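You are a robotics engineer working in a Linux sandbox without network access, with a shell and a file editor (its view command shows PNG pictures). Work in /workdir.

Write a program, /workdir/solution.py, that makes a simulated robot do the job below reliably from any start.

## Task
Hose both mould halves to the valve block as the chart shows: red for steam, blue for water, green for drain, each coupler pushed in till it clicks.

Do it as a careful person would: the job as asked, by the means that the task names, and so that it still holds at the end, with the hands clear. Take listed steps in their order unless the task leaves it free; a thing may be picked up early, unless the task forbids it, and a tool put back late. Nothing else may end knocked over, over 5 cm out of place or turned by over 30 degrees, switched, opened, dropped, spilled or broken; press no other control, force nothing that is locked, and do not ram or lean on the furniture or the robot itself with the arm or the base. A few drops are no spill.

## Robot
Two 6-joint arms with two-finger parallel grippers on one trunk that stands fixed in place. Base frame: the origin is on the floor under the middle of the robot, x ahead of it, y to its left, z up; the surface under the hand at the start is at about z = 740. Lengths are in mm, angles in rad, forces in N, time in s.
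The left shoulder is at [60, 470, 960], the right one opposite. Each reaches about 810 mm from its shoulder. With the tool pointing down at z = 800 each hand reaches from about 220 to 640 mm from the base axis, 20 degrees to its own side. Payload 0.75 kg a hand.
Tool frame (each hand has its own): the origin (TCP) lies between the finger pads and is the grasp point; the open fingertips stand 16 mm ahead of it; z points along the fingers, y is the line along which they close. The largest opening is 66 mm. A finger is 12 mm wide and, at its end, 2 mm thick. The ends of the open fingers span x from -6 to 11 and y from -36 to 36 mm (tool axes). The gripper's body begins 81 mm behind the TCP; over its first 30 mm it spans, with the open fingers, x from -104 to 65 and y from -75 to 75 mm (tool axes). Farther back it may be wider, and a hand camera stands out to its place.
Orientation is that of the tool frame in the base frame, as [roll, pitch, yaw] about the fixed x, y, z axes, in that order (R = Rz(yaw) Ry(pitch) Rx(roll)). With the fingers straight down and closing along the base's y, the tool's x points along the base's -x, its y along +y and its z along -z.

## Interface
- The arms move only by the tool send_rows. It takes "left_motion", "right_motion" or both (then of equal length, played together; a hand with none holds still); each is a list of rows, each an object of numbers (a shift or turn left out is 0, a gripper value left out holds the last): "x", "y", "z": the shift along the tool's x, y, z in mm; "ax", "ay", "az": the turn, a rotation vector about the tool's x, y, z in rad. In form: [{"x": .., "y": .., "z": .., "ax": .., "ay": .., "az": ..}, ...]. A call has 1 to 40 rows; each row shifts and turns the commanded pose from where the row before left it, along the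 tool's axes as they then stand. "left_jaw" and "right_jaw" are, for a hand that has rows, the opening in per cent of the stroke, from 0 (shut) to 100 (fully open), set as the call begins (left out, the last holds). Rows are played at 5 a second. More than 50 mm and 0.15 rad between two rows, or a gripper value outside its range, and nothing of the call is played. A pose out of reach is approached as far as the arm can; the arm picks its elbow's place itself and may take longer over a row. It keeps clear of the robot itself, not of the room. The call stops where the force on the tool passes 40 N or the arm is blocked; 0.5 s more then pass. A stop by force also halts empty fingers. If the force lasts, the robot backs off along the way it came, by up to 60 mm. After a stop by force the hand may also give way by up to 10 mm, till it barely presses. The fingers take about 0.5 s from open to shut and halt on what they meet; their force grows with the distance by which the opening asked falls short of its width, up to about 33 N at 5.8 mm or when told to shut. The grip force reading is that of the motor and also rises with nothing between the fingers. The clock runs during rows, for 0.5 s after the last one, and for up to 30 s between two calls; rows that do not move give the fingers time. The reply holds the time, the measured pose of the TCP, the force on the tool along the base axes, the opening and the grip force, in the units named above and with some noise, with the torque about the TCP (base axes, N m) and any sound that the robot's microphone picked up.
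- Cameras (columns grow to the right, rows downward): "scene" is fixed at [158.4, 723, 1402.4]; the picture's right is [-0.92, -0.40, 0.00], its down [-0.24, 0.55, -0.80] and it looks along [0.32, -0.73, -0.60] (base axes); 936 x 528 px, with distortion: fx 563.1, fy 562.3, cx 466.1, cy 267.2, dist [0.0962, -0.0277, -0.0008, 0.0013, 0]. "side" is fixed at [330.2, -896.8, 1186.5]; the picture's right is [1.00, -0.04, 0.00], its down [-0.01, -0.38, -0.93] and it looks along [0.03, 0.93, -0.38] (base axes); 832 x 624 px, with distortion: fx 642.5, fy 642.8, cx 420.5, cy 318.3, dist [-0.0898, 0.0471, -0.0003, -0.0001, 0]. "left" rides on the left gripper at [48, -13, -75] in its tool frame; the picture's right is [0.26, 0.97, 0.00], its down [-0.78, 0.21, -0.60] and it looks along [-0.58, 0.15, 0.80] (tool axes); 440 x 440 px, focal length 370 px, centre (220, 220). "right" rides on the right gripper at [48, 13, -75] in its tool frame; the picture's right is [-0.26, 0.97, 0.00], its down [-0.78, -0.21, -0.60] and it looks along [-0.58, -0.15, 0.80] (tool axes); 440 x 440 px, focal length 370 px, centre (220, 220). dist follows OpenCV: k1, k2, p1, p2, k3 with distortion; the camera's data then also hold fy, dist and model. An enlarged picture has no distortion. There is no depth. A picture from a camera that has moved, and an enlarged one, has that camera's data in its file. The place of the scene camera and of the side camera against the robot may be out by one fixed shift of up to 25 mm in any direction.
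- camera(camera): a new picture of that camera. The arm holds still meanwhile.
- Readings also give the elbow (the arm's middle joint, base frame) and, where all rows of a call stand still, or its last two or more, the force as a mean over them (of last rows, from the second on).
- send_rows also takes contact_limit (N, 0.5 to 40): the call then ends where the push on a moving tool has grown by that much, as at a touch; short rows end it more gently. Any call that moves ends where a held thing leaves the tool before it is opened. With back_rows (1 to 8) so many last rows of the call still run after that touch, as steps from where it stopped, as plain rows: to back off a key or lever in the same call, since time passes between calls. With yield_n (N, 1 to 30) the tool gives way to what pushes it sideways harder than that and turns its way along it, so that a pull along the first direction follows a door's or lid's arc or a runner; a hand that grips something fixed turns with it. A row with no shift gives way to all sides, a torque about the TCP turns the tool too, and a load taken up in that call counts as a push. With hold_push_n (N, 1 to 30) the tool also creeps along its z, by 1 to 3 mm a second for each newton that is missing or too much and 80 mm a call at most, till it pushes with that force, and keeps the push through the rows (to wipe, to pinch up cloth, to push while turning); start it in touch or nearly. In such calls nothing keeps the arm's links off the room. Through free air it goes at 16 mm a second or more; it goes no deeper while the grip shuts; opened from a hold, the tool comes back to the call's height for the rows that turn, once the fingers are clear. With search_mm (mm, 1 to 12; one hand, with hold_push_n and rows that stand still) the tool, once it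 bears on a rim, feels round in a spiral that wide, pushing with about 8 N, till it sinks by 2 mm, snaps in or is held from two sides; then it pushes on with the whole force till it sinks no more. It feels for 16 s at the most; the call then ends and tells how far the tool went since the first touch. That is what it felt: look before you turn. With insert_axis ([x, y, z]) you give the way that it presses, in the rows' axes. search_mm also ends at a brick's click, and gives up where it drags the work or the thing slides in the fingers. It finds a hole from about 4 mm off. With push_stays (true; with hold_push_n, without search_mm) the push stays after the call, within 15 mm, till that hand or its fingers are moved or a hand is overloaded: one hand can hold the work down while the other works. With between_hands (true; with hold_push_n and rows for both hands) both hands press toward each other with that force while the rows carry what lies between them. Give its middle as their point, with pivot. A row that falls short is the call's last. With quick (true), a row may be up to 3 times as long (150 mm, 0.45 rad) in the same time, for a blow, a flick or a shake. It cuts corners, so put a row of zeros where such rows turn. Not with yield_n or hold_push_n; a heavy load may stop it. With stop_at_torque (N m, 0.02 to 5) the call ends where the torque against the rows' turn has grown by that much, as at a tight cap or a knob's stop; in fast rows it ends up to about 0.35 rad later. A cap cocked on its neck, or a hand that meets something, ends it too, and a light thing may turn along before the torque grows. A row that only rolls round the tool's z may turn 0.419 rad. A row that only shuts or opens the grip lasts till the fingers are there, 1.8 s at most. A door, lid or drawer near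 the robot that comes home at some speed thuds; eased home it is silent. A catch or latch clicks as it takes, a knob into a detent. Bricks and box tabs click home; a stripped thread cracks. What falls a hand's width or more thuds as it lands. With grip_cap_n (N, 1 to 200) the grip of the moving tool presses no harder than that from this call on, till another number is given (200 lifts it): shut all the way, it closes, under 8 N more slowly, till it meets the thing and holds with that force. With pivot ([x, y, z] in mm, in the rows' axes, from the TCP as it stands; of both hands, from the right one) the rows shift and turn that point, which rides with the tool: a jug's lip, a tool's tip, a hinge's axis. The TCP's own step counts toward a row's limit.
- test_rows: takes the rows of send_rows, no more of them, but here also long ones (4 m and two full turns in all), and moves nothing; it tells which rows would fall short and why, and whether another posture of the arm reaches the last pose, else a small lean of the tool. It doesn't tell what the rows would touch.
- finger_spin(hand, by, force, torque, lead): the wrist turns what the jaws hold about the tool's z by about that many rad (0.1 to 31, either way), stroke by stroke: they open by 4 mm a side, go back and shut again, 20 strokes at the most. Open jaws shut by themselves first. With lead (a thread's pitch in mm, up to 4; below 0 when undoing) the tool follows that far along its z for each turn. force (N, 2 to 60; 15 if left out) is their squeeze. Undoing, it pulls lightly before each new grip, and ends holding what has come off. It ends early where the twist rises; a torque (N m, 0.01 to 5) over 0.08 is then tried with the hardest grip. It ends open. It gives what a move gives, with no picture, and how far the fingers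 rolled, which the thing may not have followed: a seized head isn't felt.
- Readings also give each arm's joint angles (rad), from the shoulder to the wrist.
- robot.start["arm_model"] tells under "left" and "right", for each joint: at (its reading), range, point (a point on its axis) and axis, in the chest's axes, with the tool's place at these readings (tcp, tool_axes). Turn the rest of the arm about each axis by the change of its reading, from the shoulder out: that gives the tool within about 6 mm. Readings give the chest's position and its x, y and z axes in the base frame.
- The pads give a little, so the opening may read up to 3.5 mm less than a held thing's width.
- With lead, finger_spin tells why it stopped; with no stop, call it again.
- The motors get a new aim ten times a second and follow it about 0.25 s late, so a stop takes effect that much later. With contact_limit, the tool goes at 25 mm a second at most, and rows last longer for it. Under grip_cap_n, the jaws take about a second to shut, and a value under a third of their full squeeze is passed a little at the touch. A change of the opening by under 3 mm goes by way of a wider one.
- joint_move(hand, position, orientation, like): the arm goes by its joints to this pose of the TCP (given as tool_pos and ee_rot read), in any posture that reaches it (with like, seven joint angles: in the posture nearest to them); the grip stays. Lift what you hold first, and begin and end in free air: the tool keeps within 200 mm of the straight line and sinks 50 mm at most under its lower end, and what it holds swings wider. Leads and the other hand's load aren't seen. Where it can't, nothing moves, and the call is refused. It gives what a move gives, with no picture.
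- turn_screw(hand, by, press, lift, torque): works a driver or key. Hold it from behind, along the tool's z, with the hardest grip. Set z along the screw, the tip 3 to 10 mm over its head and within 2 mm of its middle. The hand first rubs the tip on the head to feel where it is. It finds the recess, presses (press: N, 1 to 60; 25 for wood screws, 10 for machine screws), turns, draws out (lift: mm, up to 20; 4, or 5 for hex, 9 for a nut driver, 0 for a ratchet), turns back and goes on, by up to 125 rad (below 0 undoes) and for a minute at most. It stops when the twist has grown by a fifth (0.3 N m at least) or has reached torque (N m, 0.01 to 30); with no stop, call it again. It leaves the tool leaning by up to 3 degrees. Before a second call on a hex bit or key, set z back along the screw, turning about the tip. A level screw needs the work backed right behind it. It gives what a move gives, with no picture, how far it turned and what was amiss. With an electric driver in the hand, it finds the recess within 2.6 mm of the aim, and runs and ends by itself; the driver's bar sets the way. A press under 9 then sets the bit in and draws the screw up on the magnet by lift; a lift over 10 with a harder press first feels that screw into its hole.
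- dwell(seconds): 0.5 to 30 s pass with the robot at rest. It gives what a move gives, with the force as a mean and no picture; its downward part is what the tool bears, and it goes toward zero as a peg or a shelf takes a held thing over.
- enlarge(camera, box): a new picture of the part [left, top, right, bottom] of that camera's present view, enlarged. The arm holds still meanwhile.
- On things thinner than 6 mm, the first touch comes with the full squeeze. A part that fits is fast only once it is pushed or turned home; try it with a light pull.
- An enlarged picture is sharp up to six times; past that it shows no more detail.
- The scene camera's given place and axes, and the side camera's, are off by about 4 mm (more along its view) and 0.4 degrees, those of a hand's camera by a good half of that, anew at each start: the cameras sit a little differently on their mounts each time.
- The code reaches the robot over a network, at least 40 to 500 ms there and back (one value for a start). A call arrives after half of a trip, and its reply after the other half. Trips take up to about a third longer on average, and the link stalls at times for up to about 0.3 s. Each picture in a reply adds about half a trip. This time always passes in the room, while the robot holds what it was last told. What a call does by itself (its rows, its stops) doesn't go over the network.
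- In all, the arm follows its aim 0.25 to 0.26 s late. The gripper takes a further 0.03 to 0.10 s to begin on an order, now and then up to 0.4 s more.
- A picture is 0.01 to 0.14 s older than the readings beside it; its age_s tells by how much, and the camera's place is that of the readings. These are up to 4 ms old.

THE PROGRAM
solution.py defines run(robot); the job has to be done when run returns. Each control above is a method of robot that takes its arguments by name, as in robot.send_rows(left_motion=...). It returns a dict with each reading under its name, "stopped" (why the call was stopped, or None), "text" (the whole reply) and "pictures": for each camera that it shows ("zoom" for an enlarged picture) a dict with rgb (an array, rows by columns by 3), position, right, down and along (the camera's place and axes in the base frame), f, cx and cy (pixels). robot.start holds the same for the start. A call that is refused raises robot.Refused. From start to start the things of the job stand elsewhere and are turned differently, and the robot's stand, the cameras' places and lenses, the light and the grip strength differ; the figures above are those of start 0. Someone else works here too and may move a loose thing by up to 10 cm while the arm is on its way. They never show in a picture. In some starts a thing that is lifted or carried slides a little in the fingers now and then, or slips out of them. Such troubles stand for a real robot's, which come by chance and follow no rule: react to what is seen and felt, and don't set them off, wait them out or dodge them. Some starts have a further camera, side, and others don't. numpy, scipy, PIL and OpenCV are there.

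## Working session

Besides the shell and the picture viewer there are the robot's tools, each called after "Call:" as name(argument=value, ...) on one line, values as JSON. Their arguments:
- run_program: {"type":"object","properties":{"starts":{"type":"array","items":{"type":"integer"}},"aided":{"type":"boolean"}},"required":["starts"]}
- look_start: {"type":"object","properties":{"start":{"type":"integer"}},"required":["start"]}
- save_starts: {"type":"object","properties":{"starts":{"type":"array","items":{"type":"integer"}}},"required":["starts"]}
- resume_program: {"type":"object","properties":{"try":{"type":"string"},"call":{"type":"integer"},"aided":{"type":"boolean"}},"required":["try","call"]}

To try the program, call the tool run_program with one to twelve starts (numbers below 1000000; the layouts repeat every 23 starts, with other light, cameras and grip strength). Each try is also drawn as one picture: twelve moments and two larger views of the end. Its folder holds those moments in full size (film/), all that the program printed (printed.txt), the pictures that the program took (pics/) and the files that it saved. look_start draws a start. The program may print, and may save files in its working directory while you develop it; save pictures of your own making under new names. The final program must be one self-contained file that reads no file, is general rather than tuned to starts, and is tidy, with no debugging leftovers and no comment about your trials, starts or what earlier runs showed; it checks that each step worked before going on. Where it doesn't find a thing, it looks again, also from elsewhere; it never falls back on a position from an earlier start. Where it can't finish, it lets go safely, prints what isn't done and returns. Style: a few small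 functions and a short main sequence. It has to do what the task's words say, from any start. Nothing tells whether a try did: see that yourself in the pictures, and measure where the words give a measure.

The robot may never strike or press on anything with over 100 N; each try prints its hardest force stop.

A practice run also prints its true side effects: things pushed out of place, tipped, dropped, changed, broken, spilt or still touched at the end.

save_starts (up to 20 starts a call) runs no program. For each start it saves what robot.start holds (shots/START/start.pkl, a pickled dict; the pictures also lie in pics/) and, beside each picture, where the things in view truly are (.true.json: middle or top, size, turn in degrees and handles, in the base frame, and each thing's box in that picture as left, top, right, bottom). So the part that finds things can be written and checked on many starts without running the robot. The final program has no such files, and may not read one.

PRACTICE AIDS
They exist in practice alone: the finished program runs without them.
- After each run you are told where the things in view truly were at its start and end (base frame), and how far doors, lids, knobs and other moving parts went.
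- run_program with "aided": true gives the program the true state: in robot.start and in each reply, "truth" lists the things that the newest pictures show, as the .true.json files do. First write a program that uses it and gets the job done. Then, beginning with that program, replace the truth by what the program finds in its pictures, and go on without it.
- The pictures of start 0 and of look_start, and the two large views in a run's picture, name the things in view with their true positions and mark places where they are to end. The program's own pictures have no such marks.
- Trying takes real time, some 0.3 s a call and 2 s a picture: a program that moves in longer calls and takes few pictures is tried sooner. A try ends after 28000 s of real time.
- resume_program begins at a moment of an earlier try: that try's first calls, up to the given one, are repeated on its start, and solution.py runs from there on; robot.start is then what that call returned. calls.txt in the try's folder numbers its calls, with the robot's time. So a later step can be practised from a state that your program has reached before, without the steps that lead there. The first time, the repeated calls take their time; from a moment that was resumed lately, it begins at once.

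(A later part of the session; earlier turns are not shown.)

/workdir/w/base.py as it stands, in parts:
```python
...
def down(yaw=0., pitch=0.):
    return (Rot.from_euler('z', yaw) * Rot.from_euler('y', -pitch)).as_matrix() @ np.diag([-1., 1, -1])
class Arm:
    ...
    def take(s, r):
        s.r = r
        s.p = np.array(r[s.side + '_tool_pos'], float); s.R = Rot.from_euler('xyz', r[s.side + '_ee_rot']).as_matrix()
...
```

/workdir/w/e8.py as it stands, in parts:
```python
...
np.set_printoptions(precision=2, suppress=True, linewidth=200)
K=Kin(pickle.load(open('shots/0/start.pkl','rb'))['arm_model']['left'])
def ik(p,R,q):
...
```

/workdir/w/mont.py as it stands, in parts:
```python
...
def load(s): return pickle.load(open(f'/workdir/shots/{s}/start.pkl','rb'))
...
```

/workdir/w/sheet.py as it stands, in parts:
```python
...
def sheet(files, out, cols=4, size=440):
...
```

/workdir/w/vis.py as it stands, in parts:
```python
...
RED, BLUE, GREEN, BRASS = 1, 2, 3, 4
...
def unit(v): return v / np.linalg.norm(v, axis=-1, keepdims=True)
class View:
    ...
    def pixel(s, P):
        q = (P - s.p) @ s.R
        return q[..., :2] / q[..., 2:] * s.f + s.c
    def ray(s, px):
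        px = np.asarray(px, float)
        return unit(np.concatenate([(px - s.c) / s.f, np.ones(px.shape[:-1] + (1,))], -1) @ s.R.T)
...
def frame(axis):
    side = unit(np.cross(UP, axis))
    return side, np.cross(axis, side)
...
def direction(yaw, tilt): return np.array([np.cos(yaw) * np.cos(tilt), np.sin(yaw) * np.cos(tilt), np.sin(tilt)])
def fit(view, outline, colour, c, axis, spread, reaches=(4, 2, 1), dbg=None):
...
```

```bash
cd /workdir && cat w/sheet.py && python3 w/sheet.py w/a.jpg 4 440 runs/003_start0/pics/0{00,03,08,10,12,15,17,19}_left.png runs/003_start0/pics/0{00,29,32,34}_right.png; for f in runs/003_start0/pics/0{00,03,08,10,12,15,17,19}_left.json runs/003_start0/pics/0{00,29,32,34}_right.json; do python3 -c "
import json,sys;d=json.load(open('$f'));print(d['position'],d['along'])"; done
```

```text
import sys, glob, cv2, numpy as np, os
def sheet(files, out, cols=4, size=440):
    ims=[]
    for f in files:
        im=cv2.imread(f) if isinstance(f,str) else f
        s=size/max(im.shape[:2]); im=cv2.resize(im,None,fx=s,fy=s,interpolation=cv2.INTER_CUBIC if s>1 else cv2.INTER_AREA)
        b=np.zeros((size,size,3),np.uint8); b[:im.shape[0],:im.shape[1]]=im[:size,:size]
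        if isinstance(f,str): cv2.putText(b,os.path.basename(f)[:-4],(5,15),0,.5,(255,0,255),1)
        ims.append(b)
    while len(ims)%cols: ims.append(np.zeros_like(ims[0]))
    cv2.imwrite(out,np.vstack([np.hstack(ims[i:i+cols]) for i in range(0,len(ims),cols)]))
if __name__=='__main__':
    sheet(sys.argv[4:],sys.argv[1],int(sys.argv[2]),int(sys.argv[3]))
[229.6, 70.9, 1138.6] [0.5677, 0.1679, -0.806]
[284.3, 184.3, 1073.3] [0.5709, 0.1565, -0.8059]
[330.7, 213.6, 941.5] [0.7895, 0.1381, -0.598]
[371.1, 218.5, 870.5] [0.8375, 0.1483, -0.526]
[374.0, 130.8, 872.2] [0.8404, 0.1494, -0.521]
[374.8, 41.0, 872.5] [0.8403, 0.1519, -0.5205]
[377.6, -57.2, 877.1] [0.8419, 0.153, -0.5175]
[329.6, -11.8, 940.4] [0.8355, 0.1629, -0.5249]
[259.3, -162.6, 1144.3] [0.5664, -0.1621, -0.808]
[331.3, -222.7, 942.2] [0.783, -0.1551, -0.6023]
[373.6, -219.0, 876.5] [0.8385, -0.1472, -0.5247]
[376.7, -129.7, 872.6] [0.841, -0.1497, -0.5199]
```

View /workdir/w/a.jpg

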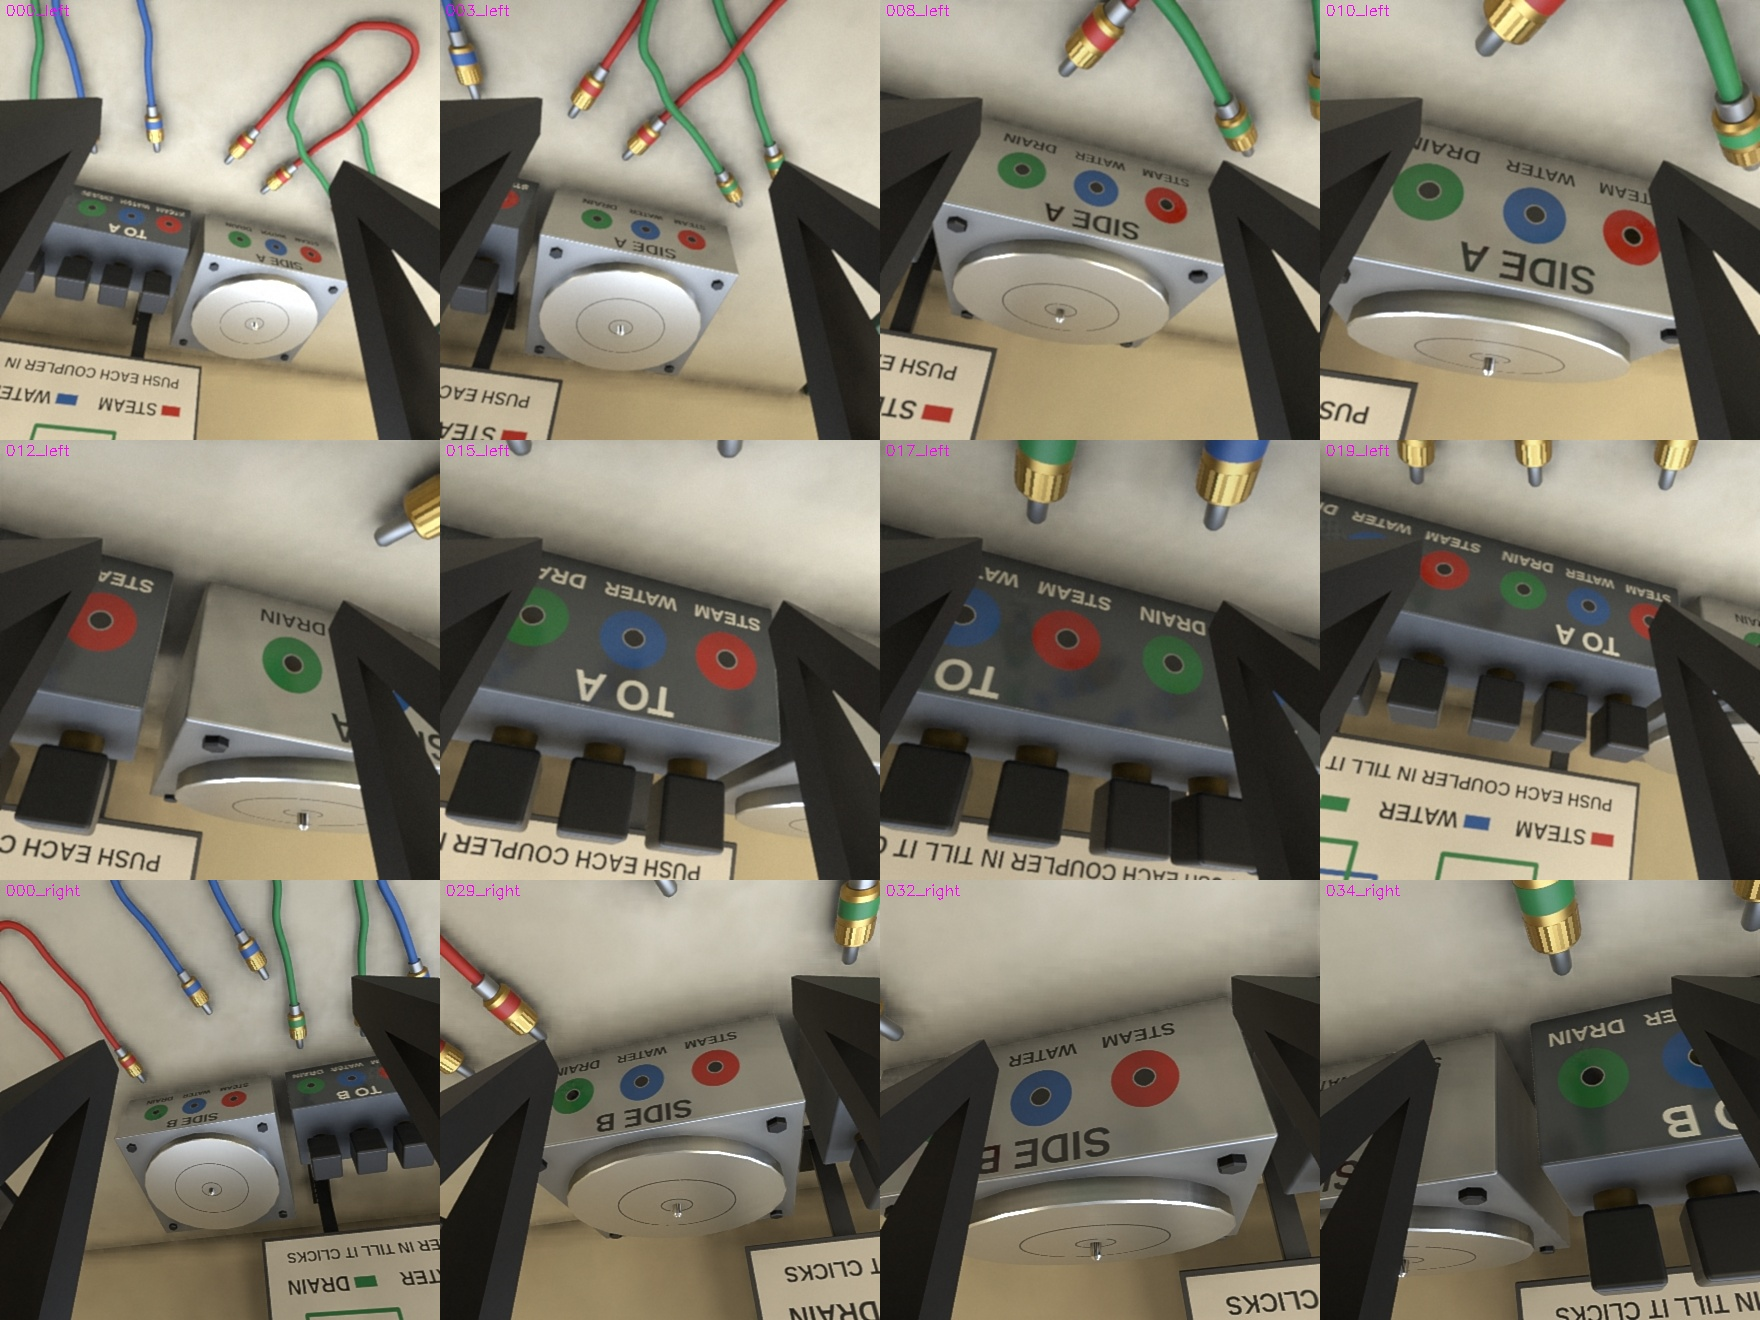

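```bash
cd /workdir && cat w/base.py > solution.py && cat >> solution.py <<'E'
def run(robot):
    L, R = Arm(robot, 'left'), Arm(robot, 'right')
    log = [(robot.start, None, None)]
    plan = [((300, 450, 1000, 0, 0), (300, -100, 1000, 0, 0)),
            ((300, 280, 1000, 0, 0), (300, -270, 1000, 0, 0)),
            ((300, 110, 1000, 0, 0), (300, -440, 1000, 0, 0)),
            ((400, 10, 860, 0, .35), (400, -350, 860, 0, .35)),
            ((410, 120, 850, 0, .35), (410, -230, 850, 0, .35)),
            ((420, 230, 840, 0, .35), (420, -110, 840, 0, .35)),
            ((410, 350, 850, 0, .35), (410, 10, 850, 0, .35)),
            ((400, 400, 870, -.6, .2), (400, -20, 870, -.6, .2)),
            ((400, 250, 870, .6, .2), (400, -200, 870, .6, .2)),
            ((390, 100, 880, -.5, 0), (390, -330, 880, .3, 0)),
            ((380, 180, 880, .2, 0), (380, -150, 880, -.4, 0))]
    for a, b in plan:
        rows = []
        for arm, t in ((L, a), (R, b)):
            rows.append(arm.rows(np.array(t[:3], float), down(*t[3:]), 45., .14)); arm.cp, arm.cR = np.array(t[:3], float), down(*t[3:])
        n = max(map(len, rows)) + 1
        rows = [r + [dict(x=0.)] * (n - len(r)) for r in rows]
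        r = robot.send_rows(left_motion=rows[0], right_motion=rows[1]); L.take(r); R.take(r)
        if r['stopped'] or max(np.linalg.norm(x.p - x.cp) for x in (L, R)) > 25: print(a, r['text'])
        log.append((r, robot.camera(camera='left'), robot.camera(camera='right')))
    pickle.dump(log, open('log.pkl', 'wb'))
E
```

```text
(no output)
```

Call:
run_program(starts=[0,1,7,18,23], aided=true)

```text
start 0: the program ran to its end; ended at 23 s after 33 calls; force stops 0; side effects: none; picture: runs/013_start0/film.png
truly, at the start (base frame, mm): green hose middle [367.0, 251.0, 752.0]; green coupler middle [428.0, 351.0, 749.0], turned -47.0 degrees; green coupler middle [466.0, 316.0, 750.0], turned -40.0 degrees; red hose middle [320.0, 234.0, 749.0]; red coupler middle [438.0, 214.0, 750.0], turned -117.0 degrees; red coupler middle [409.0, 156.0, 749.0], turned -112.0 degrees; blue hose middle [317.0, -11.0, 745.0]; blue coupler middle [416.0, 57.0, 749.0], turned -73.0 degrees; blue coupler middle [437.0, -11.0, 749.0], turned -73.0 degrees; green hose middle [342.0, -106.0, 745.0]; green coupler middle [457.0, -70.0, 749.0], turned -90.0 degrees; green coupler middle [457.0, -142.0, 749.0], turned -90.0 degrees; blue hose middle [273.0, -248.0, 745.0]; blue coupler middle [369.0, -176.0, 749.0], turned -70.0 degrees; blue coupler middle [393.0, -244.0, 749.0], turned -70.0 degrees; red hose middle [362.0, -413.0, 745.0]
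truly, at the end (base frame, mm): green hose middle [367.0, 251.0, 752.0]; green coupler middle [428.0, 351.0, 749.0], turned -47.0 degrees; green coupler middle [466.0, 316.0, 750.0], turned -40.0 degrees; red hose middle [320.0, 234.0, 749.0]; red coupler middle [438.0, 214.0, 750.0], turned -117.0 degrees; red coupler middle [409.0, 156.0, 749.0], turned -112.0 degrees; blue hose middle [317.0, -11.0, 745.0]; blue coupler middle [416.0, 57.0, 749.0], turned -73.0 degrees; blue coupler middle [437.0, -11.0, 749.0], turned -73.0 degrees; green hose middle [342.0, -106.0, 745.0]; green coupler middle [457.0, -70.0, 749.0], turned -90.0 degrees; green coupler middle [457.0, -142.0, 749.0], turned -90.0 degrees; blue hose middle [273.0, -248.0, 745.0]; blue coupler middle [369.0, -176.0, 749.0], turned -70.0 degrees; blue coupler middle [393.0, -244.0, 749.0], turned -70.0 degrees; red hose middle [362.0, -413.0, 745.0]

start 1: the program ran to its end; ended at 24 s after 33 calls; force stops 0; side effects: none; picture: runs/013_start1/film.png
truly, at the start (base frame, mm): green hose middle [403.0, 380.0, 745.0]; green coupler middle [521.0, 403.0, 749.0], turned -96.0 degrees; green coupler middle [514.0, 332.0, 749.0], turned -96.0 degrees; red hose middle [384.0, 288.0, 745.0]; red coupler middle [504.0, 282.0, 749.0], turned -110.0 degrees; red coupler middle [480.0, 215.0, 749.0], turned -110.0 degrees; blue hose middle [368.0, 141.0, 745.0]; blue coupler middle [486.0, 166.0, 749.0], turned -95.0 degrees; blue coupler middle [479.0, 94.0, 749.0], turned -95.0 degrees; green hose middle [362.0, -21.0, 745.0]; green coupler middle [479.0, 10.0, 749.0], turned -93.0 degrees; green coupler middle [475.0, -62.0, 749.0], turned -92.0 degrees; blue hose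 middle [311.0, -184.0, 745.0]; blue coupler middle [429.0, -161.0, 749.0], turned -96.0 degrees; blue coupler middle [422.0, -232.0, 749.0], turned -96.0 degrees; red hose middle [354.0, -318.0, 745.0]
truly, at the end (base frame, mm): green hose middle [403.0, 380.0, 745.0]; green coupler middle [521.0, 403.0, 749.0], turned -96.0 degrees; green coupler middle [514.0, 332.0, 749.0], turned -96.0 degrees; red hose middle [384.0, 288.0, 745.0]; red coupler middle [504.0, 282.0, 749.0], turned -110.0 degrees; red coupler middle [480.0, 215.0, 749.0], turned -110.0 degrees; blue hose middle [368.0, 141.0, 745.0]; blue coupler middle [486.0, 166.0, 749.0], turned -95.0 degrees; blue coupler middle [479.0, 94.0, 749.0], turned -95.0 degrees; green hose middle [362.0, -21.0, 745.0]; green coupler middle [479.0, 10.0, 749.0], turned -93.0 degrees; green coupler middle [475.0, -62.0, 749.0], turned -92.0 degrees; blue hose middle [311.0, -184.0, 745.0]; blue coupler middle [429.0, -161.0, 749.0], turned -96.0 degrees; blue coupler middle [422.0, -232.0, 749.0], turned -96.0 degrees; red hose middle [354.0, -318.0, 745.0]

start 7: the program ran to its end; ended at 34 s after 33 calls; force stops 0; side effects: none; picture: runs/013_start7/film.png
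truly, at the start (base frame, mm): green hose middle [305.0, 534.0, 745.0]; green coupler middle [423.0, 559.0, 749.0], turned -95.0 degrees; green coupler middle [416.0, 487.0, 749.0], turned -95.0 degrees; red hose middle [362.0, 371.0, 745.0]; red coupler middle [458.0, 452.0, 749.0], turned -67.0 degrees; red coupler middle [482.0, 364.0, 749.0], turned -74.0 degrees; blue hose middle [423.0, 95.0, 764.0]; blue coupler middle [414.0, 203.0, 751.0], turned -159.0 degrees; blue coupler middle [447.0, 202.0, 751.0], turned 158.0 degrees; green hose middle [388.0, 220.0, 757.0]; green coupler middle [464.0, 146.0, 751.0], turned 62.0 degrees; green coupler middle [448.0, 124.0, 753.0], turned 14.0 degrees; blue hose middle [261.0, -38.0, 745.0]; blue coupler middle [382.0, -40.0, 749.0], turned -108.0 degrees; blue coupler middle [359.0, -109.0, 749.0], turned -108.0 degrees; red hose middle [285.0, -229.0, 745.0]
truly, at the end (base frame, mm): green hose middle [305.0, 534.0, 745.0]; green coupler middle [423.0, 559.0, 749.0], turned -95.0 degrees; green coupler middle [416.0, 487.0, 749.0], turned -95.0 degrees; red hose middle [362.0, 371.0, 745.0]; red coupler middle [458.0, 452.0, 749.0], turned -67.0 degrees; red coupler middle [482.0, 364.0, 749.0], turned -74.0 degrees; blue hose middle [423.0, 95.0, 764.0]; blue coupler middle [414.0, 203.0, 751.0], turned -159.0 degrees; blue coupler middle [447.0, 202.0, 751.0], turned 158.0 degrees; green hose middle [388.0, 220.0, 757.0]; green coupler middle [464.0, 146.0, 751.0], turned 62.0 degrees; green coupler middle [448.0, 124.0, 753.0], turned 14.0 degrees; blue hose middle [261.0, -38.0, 745.0]; blue coupler middle [382.0, -40.0, 749.0], turned -108.0 degrees; blue coupler middle [359.0, -109.0, 749.0], turned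 -108.0 degrees; red hose middle [285.0, -229.0, 745.0]

start 18: the program ran to its end; ended at 36 s after 33 calls; force stops 0; side effects: none; picture: runs/013_start18/film.png
truly, at the start (base frame, mm): green hose middle [344.0, 485.0, 747.0]; green coupler middle [457.0, 514.0, 749.0], turned -91.0 degrees; green coupler middle [457.0, 483.0, 750.0], turned -74.0 degrees; red hose middle [385.0, 432.0, 749.0]; red coupler middle [497.0, 398.0, 749.0], turned -121.0 degrees; red coupler middle [479.0, 366.0, 750.0], turned -108.0 degrees; blue hose middle [354.0, 247.0, 745.0]; blue coupler middle [470.0, 214.0, 749.0], turned -123.0 degrees; blue coupler middle [431.0, 154.0, 749.0], turned -123.0 degrees; green hose middle [388.0, 137.0, 748.0]; green coupler middle [503.0, 153.0, 749.0], turned -96.0 degrees; green coupler middle [496.0, 81.0, 750.0], turned -95.0 degrees; blue hose middle [390.0, 15.0, 745.0]; blue coupler middle [501.0, -31.0, 749.0], turned -130.0 degrees; blue coupler middle [455.0, -86.0, 749.0], turned -130.0 degrees; red hose middle [301.0, -251.0, 745.0]
truly, at the end (base frame, mm): green hose middle [344.0, 485.0, 747.0]; green coupler middle [457.0, 514.0, 749.0], turned -91.0 degrees; green coupler middle [457.0, 483.0, 750.0], turned -74.0 degrees; red hose middle [385.0, 432.0, 749.0]; red coupler middle [497.0, 398.0, 749.0], turned -121.0 degrees; red coupler middle [479.0, 366.0, 750.0], turned -108.0 degrees; blue hose middle [354.0, 247.0, 745.0]; blue coupler middle [470.0, 214.0, 749.0], turned -123.0 degrees; blue coupler middle [431.0, 154.0, 749.0], turned -123.0 degrees; green hose middle [388.0, 137.0, 748.0]; green coupler middle [503.0, 153.0, 749.0], turned -96.0 degrees; green coupler middle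 [496.0, 81.0, 750.0], turned -95.0 degrees; blue hose middle [390.0, 15.0, 745.0]; blue coupler middle [501.0, -31.0, 749.0], turned -130.0 degrees; blue coupler middle [455.0, -86.0, 749.0], turned -130.0 degrees; red hose middle [301.0, -251.0, 745.0]

start 23: the program ran to its end; ended at 26 s after 33 calls; force stops 0; side effects: none; picture: runs/013_start23/film.png
truly, at the start (base frame, mm): green hose middle [367.0, 251.0, 752.0]; green coupler middle [428.0, 351.0, 749.0], turned -47.0 degrees; green coupler middle [466.0, 316.0, 750.0], turned -40.0 degrees; red hose middle [320.0, 234.0, 749.0]; red coupler middle [438.0, 214.0, 750.0], turned -117.0 degrees; red coupler middle [409.0, 156.0, 749.0], turned -112.0 degrees; blue hose middle [317.0, -11.0, 745.0]; blue coupler middle [416.0, 57.0, 749.0], turned -73.0 degrees; blue coupler middle [437.0, -11.0, 749.0], turned -73.0 degrees; green hose middle [342.0, -106.0, 745.0]; green coupler middle [457.0, -70.0, 749.0], turned -90.0 degrees; green coupler middle [457.0, -142.0, 749.0], turned -90.0 degrees; blue hose middle [273.0, -248.0, 745.0]; blue coupler middle [369.0, -176.0, 749.0], turned -70.0 degrees; blue coupler middle [393.0, -244.0, 749.0], turned -70.0 degrees; red hose middle [362.0, -413.0, 745.0]
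truly, at the end (base frame, mm): green hose middle [367.0, 251.0, 752.0]; green coupler middle [428.0, 351.0, 749.0], turned -47.0 degrees; green coupler middle [466.0, 316.0, 750.0], turned -40.0 degrees; red hose middle [320.0, 234.0, 749.0]; red coupler middle [438.0, 214.0, 750.0], turned -117.0 degrees; red coupler middle [409.0, 156.0, 749.0], turned -112.0 degrees; blue hose middle [317.0, -11.0, 745.0]; blue coupler middle [416.0, 57.0, 749.0], turned -73.0 degrees; blue coupler middle [437.0, -11.0, 749.0], turned -73.0 degrees; green hose middle [342.0, -106.0, 745.0]; green coupler middle [457.0, -70.0, 749.0], turned -90.0 degrees; green coupler middle [457.0, -142.0, 749.0], turned -90.0 degrees; blue hose middle [273.0, -248.0, 745.0]; blue coupler middle [369.0, -176.0, 749.0], turned -70.0 degrees; blue coupler middle [393.0, -244.0, 749.0], turned -70.0 degrees; red hose middle [362.0, -413.0, 745.0]
```

```bash
ls /workdir/runs
```

```text
003_start0
004_start0
005_start0
005_start5
006_start0
007_start0
008_start0
009_start0
010_start0
011_start0
012_start0
013_start0
013_start1
013_start18
013_start23
013_start7
```

```bash
cd /workdir && python3 w/sheet.py w/a.jpg 6 330 $(ls runs/013_start7/pics/*_left.png) $(ls runs/013_start7/pics/*_right.png); cat runs/013_start*/printed.txt | head -20
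```

```text
(no output)
```

View /workdir/w/a.jpg

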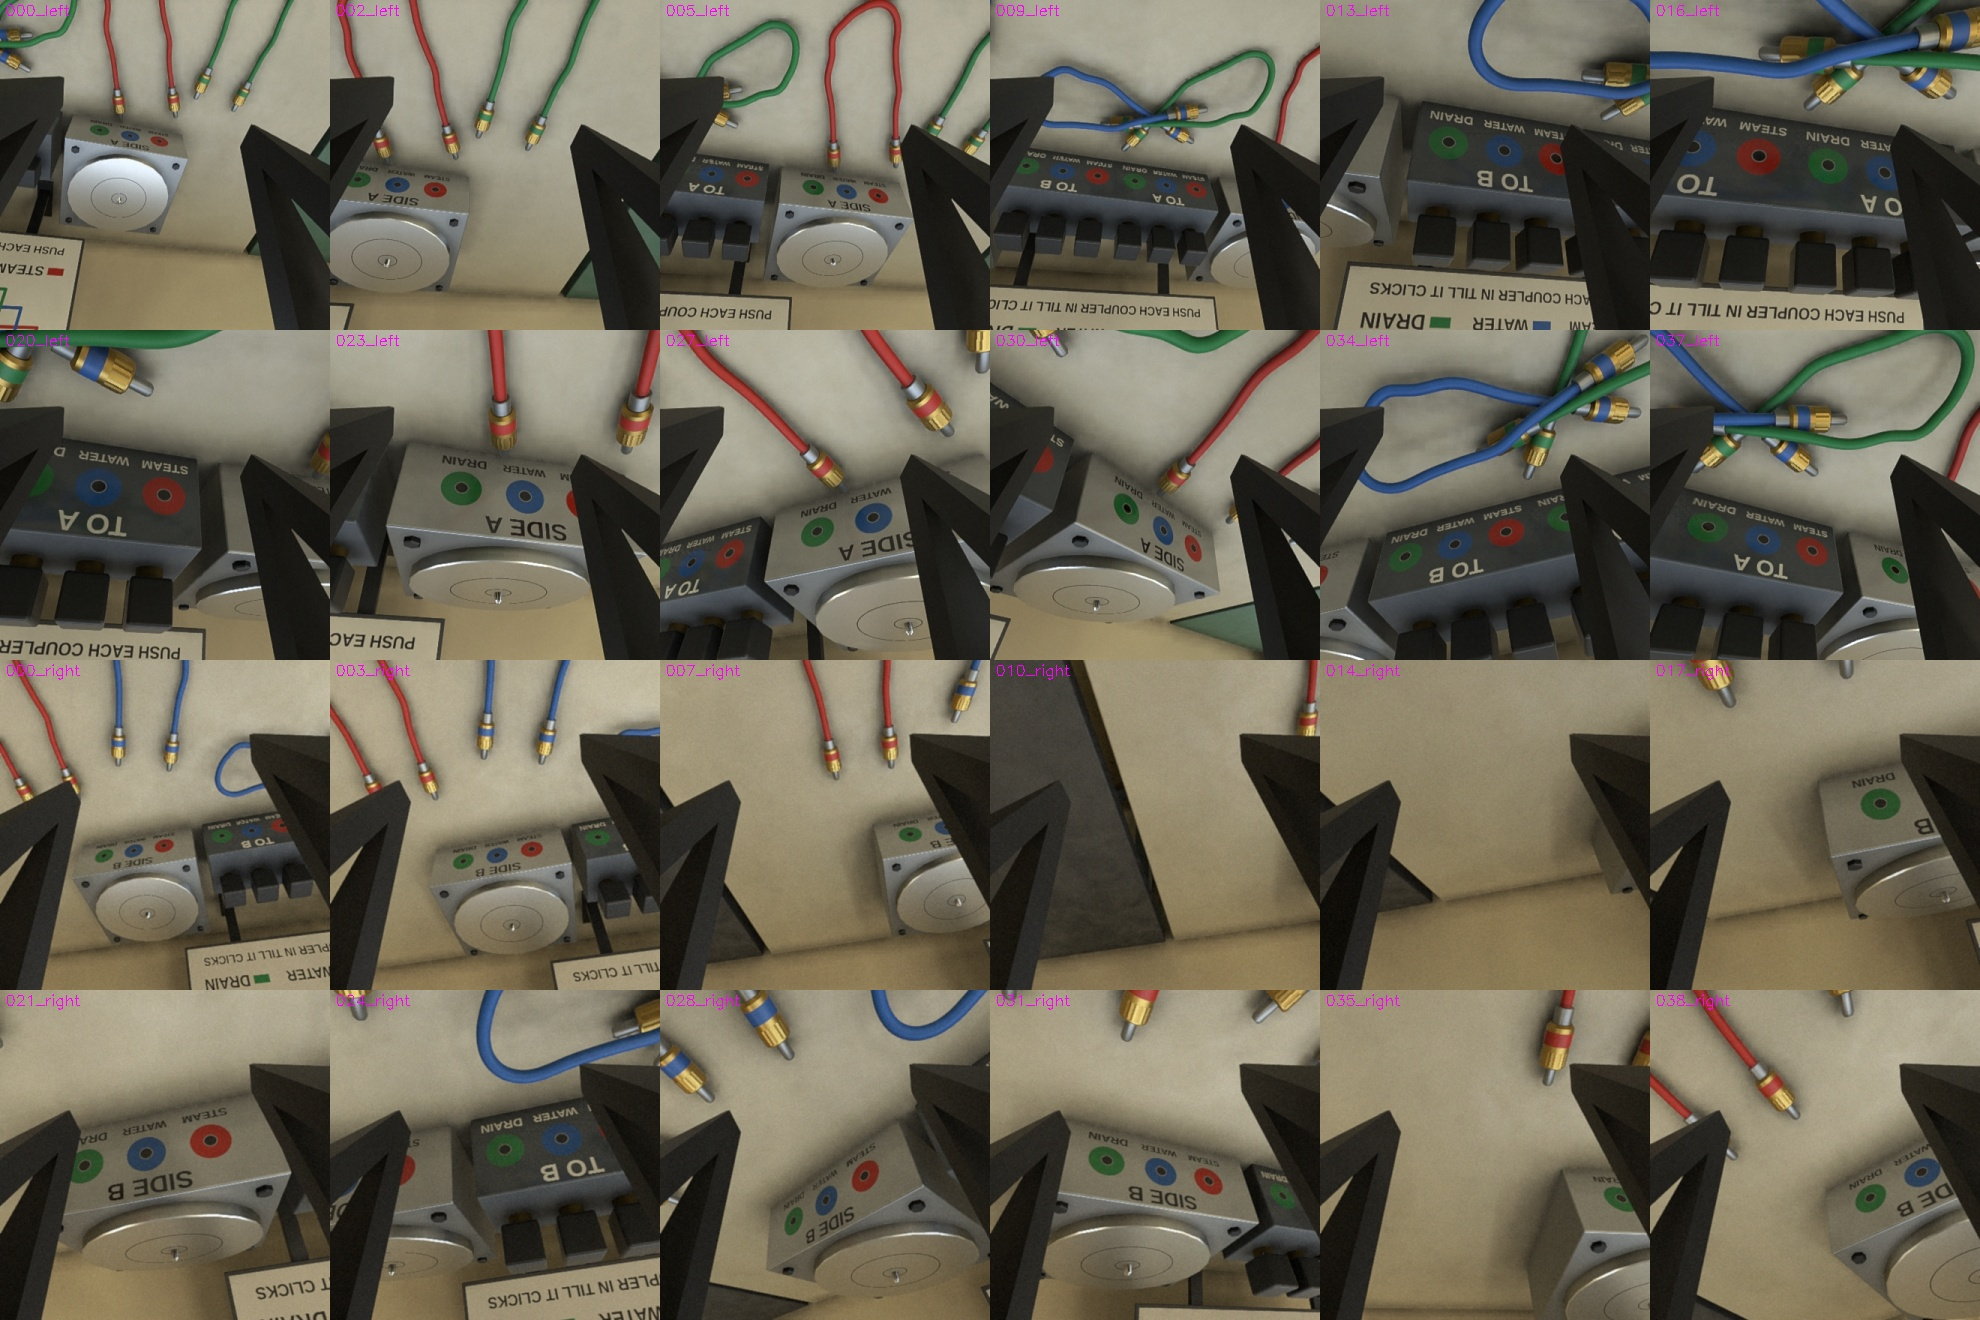

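```bash
cd /workdir && cat > w/det.py <<'E'
from vis import *
TABLE, PORT_Z, AXIS_Z = 740., 780., 749.5
def white_of(pic):
    top = pic['rgb'][:140].reshape(-1, 3).astype(float)
    return np.median(top[top.sum(1) > np.median(top.sum(1))], 0)
def on_level(view, px, z):
    d = view.ray(px)
    return view.p + d * ((z - view.p[2]) / np.minimum(d[..., 2], -1e-3))[..., None]
def blobs(mask, least):
    n, lab, st, c = cv2.connectedComponentsWithStats(mask.astype(np.uint8), connectivity=4)
    return [(np.argwhere(lab == i)[:, ::-1], c[i]) for i in range(1, n) if st[i, 4] >= least]
def find_discs(view):
    out = []
    for colour in (RED, BLUE, GREEN):
        cs, tree = cv2.findContours((view.label == colour).astype(np.uint8), cv2.RETR_CCOMP, cv2.CHAIN_APPROX_NONE)
        for c, (_, _, _, parent) in zip(cs, tree[0] if cs else []):
            if parent < 0 or len(c) < 8: continue
            hole, whole = cv2.contourArea(c), cv2.contourArea(cs[parent])
            if not .04 < hole / whole < .3: continue
            px = np.array(cv2.fitEllipse(c)[0])
            P = on_level(view, px, PORT_Z)
            c3, ax, q = fit(view, disc_outline, colour, P, np.array([1., 0, 0]), np.array([20, 20, 20, .2, .1]), reaches=(4, 2, 1))
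            out.append((colour, px, c3, ax, q))
    return out
E
cat > w/c1.py <<'E'
import sys, pickle; sys.path.insert(0,'w')
from det import *
from sheet import sheet
np.set_printoptions(precision=1, suppress=True, linewidth=200)
import time
for st in (7,):
    log=pickle.load(open(f'runs/013_start{st}/log.pkl','rb')); ims=[]
    for side,k in (('left',1),('right',2)):
        white=white_of(log[0][0]['pictures'][side]); print(white)
        for e in log[1:]:
            v=View(e[k]['pictures'][side],white); t=time.time()
            D=find_discs(v)
            im=np.array([[0,0,0],[0,0,255],[255,80,0],[0,200,0],[0,200,255]],np.uint8)[v.label]//2+v.rgb[...,::-1]//2
            for c,px,c3,ax,q in D:
                cv2.circle(im,tuple(np.int32(v.pixel(c3))),3,(255,255,255),-1); cv2.putText(im,f'{q:.2f}',tuple(np.int32(px)+8),0,.45,(255,255,255))
            ims.append(im)
    sheet(ims,'w/a.jpg',6,330)
E
python3 w/c1.py
```

```text
[171. 169. 151.]
[180. 172. 148.]
```

View /workdir/w/a.jpg

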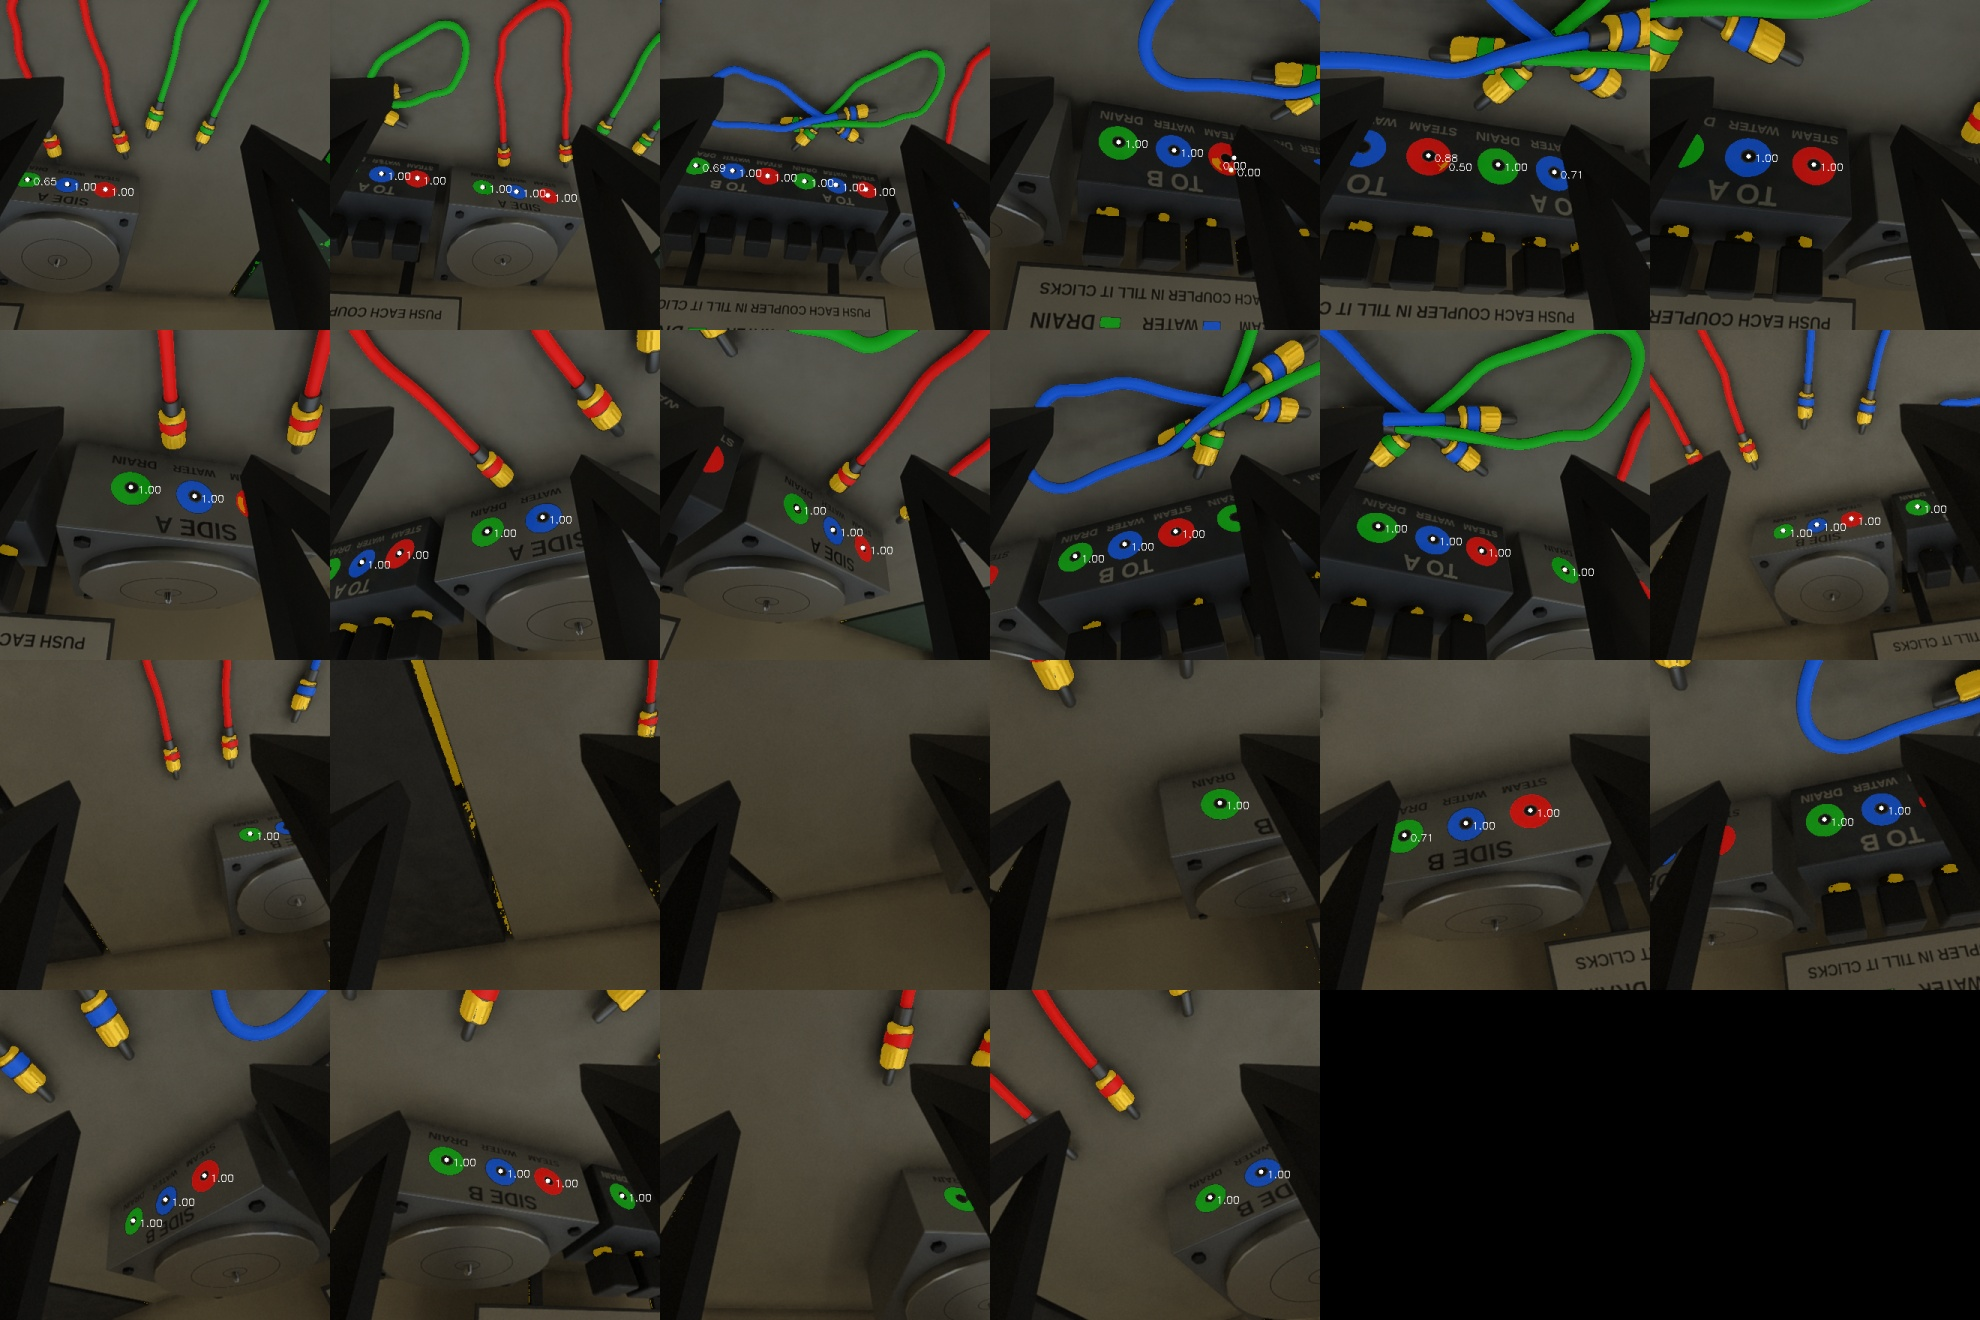

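```bash
cd /workdir && cat >> w/det.py <<'E'
def coupler_score(view, c, axis, colour):
    """Share of the coupler's near side that shows the colours it should."""
    s = np.array([-3, 0, 3, -7, 7, 10, 13, 16, 19.])
    want = np.array([colour] * 3 + [BRASS] * 6)[:, None]
    side, up = frame(axis); v = view.p - c
    t = np.arctan2(v @ side, v @ up) + np.linspace(-.9, .9, 5)
    P = c + s[:, None, None] * axis + 9.4 * (np.cos(t)[:, None] * up + np.sin(t)[:, None] * side)
    hit = view.at(view.label, view.pixel(P)) == want
    return (hit[:3].mean() + hit[4:].mean()) * .45 + hit[3].mean() * .1
def find_couplers(view):
    out = []
    yy, xx = np.mgrid[:view.label.shape[0]:4, :view.label.shape[1]:4]
    size = np.linalg.norm(on_level(view, np.stack([xx, yy], -1), AXIS_Z) - view.p, axis=-1) / view.f
    gap = cv2.distanceTransform((view.label != BRASS).astype(np.uint8), cv2.DIST_L2, 3) * cv2.resize(size, view.label.shape[::-1])
    for colour in (RED, BLUE, GREEN):
        for px, mid in blobs((view.label == colour) & (gap < 6), 15):
            c = on_level(view, mid, AXIS_Z)
            if len(px) * (np.linalg.norm(c - view.p) / view.f) ** 2 < 25 or np.linalg.norm(c - view.p) > 700: continue
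            axes = [direction(y, 0) for y in np.arange(0, 6.28, .2)]
            sc = np.array([coupler_score(view, c, a, colour) for a in axes])
            if sc.max() < .45: continue
            w = np.maximum(sc - sc.max() + .15, 0)
            c, axis, q = fit(view, coupler_outline, colour, c, unit(w @ np.array(axes)), np.array([10, 10, 6, .4, .15]), reaches=(4, 3, 2, 1))
            out.append((colour, c, axis, q, coupler_score(view, c, axis, colour)))
    return out
E
cat > w/c2.py <<'E'
import sys, pickle; sys.path.insert(0,'w')
from det import *
from sheet import sheet
np.set_printoptions(precision=1, suppress=True, linewidth=200)
import time
for st in map(int,sys.argv[1:]):
    log=pickle.load(open(f'runs/013_start{st}/log.pkl','rb')); ims=[]; obs=[]; t=time.time()
    for side,k in (('left',1),('right',2)):
        white=white_of(log[0][0]['pictures'][side])
        for e in log[1:]:
            v=View(e[k]['pictures'][side],white)
            D=find_couplers(v); P=find_discs(v)
            im=v.rgb[...,::-1].copy()
            for c,c3,ax,q,sc in D:
                a,b=np.int32(v.pixel(np.array([c3,c3+35.5*ax])))
                cv2.line(im,tuple(a),tuple(b),(255,255,255),2); cv2.putText(im,f'{q:.2f} {sc:.2f}',tuple(a+8),0,.5,(255,0,255),2)
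            ims.append(im); obs.append(dict(side=side,r=e[0],p=v.p,R=v.R,couplers=D,discs=P))
    print(time.time()-t)
    truth={(t['name'],tuple(t['centre'])):t for e in log[1:] for k in (1,2) for t in e[k].get('truth',[])}
    pickle.dump((log[0][0]['arm_model'],obs,list(truth.values())),open(f'w/obs{st}.pkl','wb'))
    sheet(ims,f'w/a.jpg',6,330)
E
python3 w/c2.py 0 1 23 7 18
```

```text
11.484347343444824
9.447807550430298
10.065803050994873
11.28530240058899
8.381732702255249
```

View /workdir/w/a.jpg

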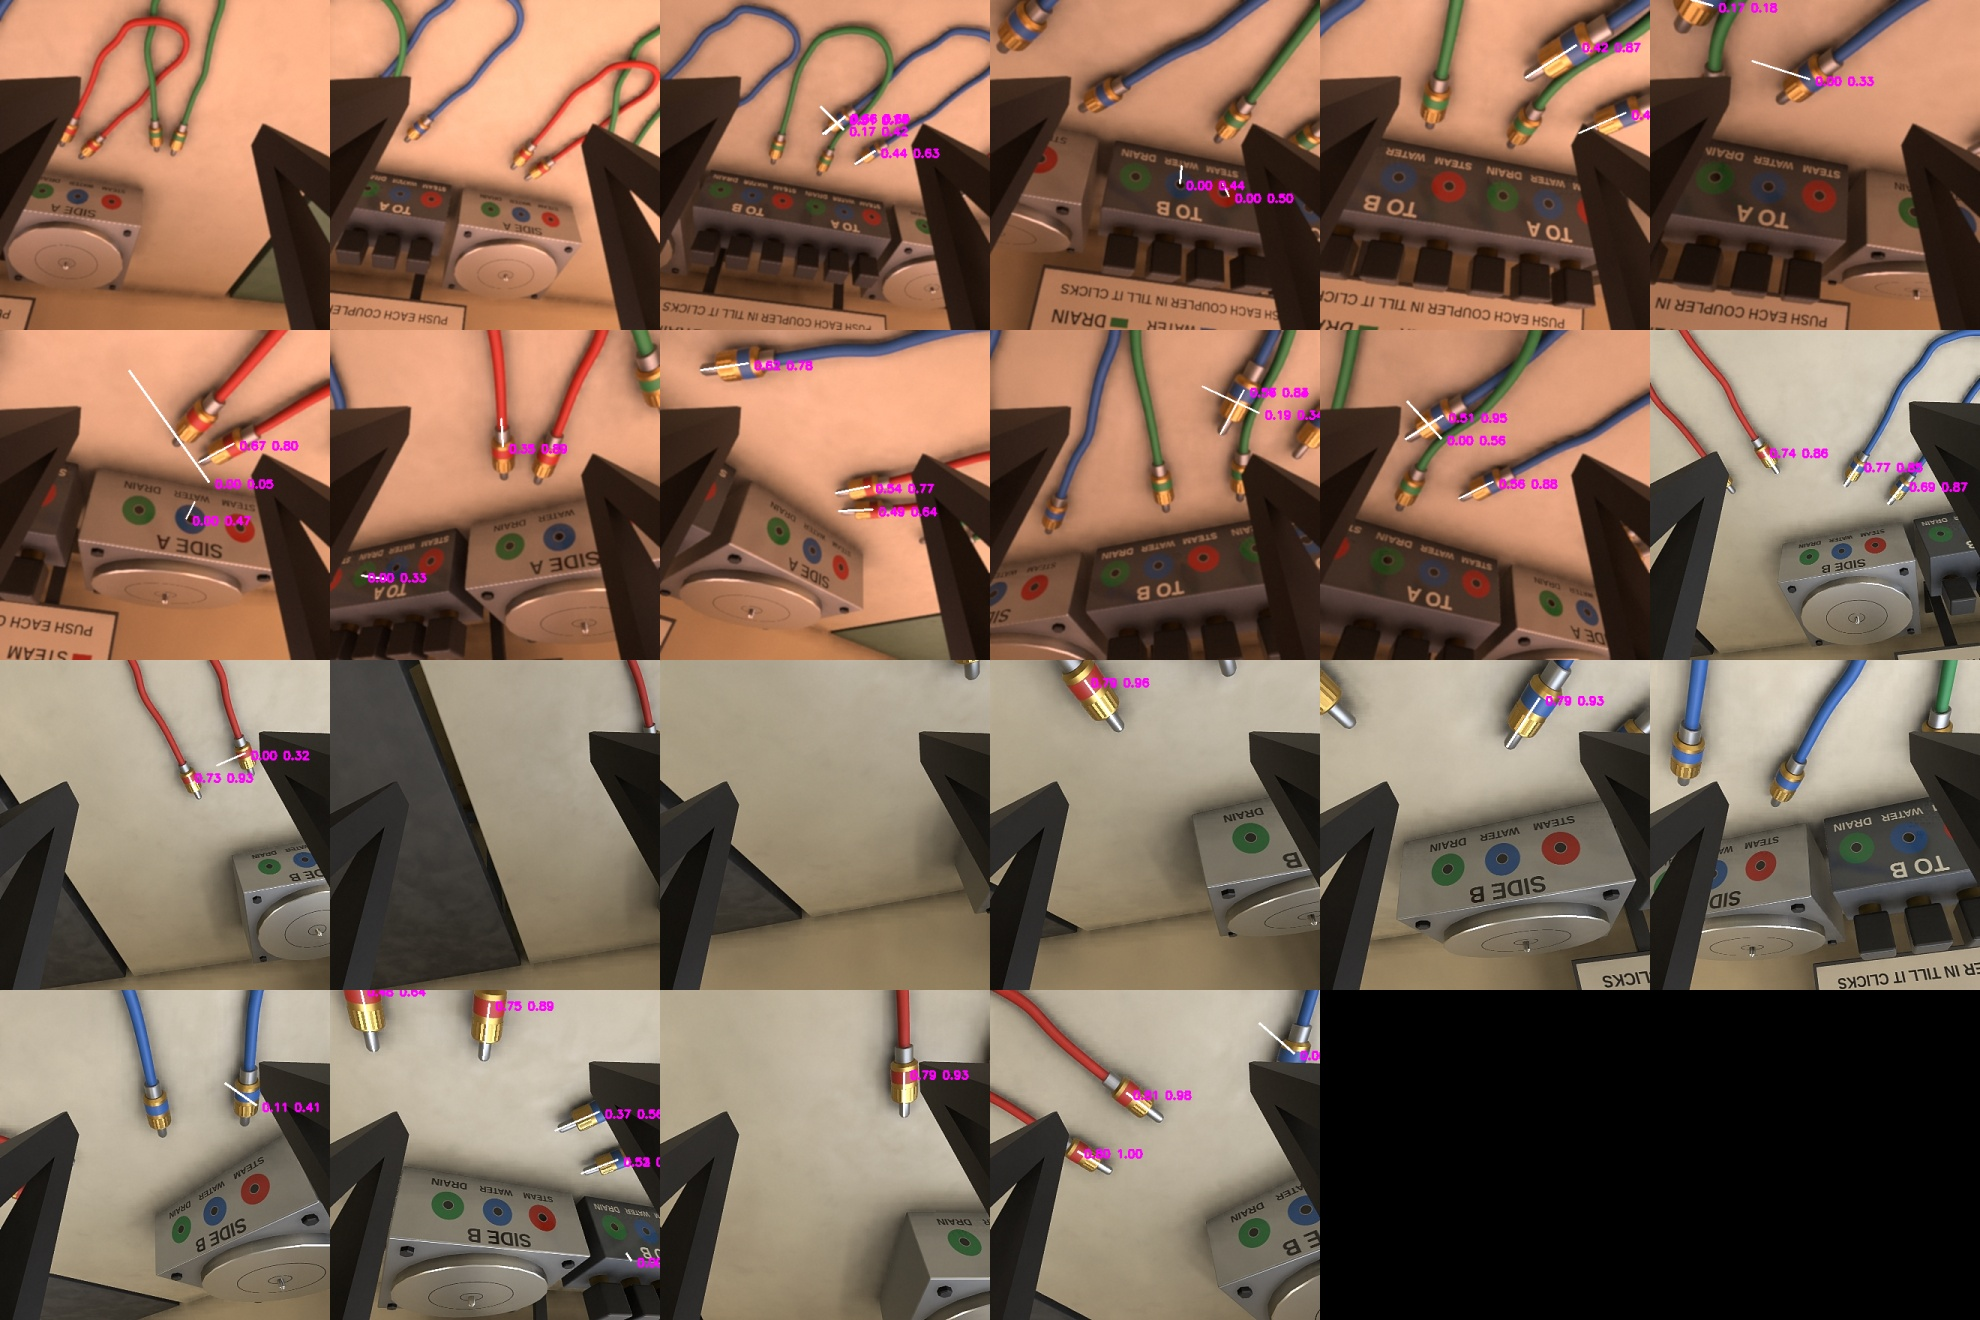

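```bash
cd /workdir && cat > w/c3.py <<'E'
import sys, pickle; sys.path.insert(0,'w')
from det import *
from sheet import sheet
log=pickle.load(open(f'runs/013_start18/log.pkl','rb')); ims=[]
for side,k,idx in (('left',1,(1,5,8)),('right',2,(7,8,9))):
    white=white_of(log[0][0]['pictures'][side]); print(white)
    for i in idx:
        v=View(log[i][k]['pictures'][side],white)
        ims.append(np.clip(v.img[...,::-1]*200,0,255).astype(np.uint8))
        ims.append(np.array([[0,0,0],[0,0,255],[255,80,0],[0,200,0],[0,200,255]],np.uint8)[v.label]//2+v.rgb[...,::-1]//2)
sheet(ims,'w/a.jpg',4,480)
E
python3 w/c3.py
```

```text
[248. 177. 138.]
[215. 204. 185.]
```

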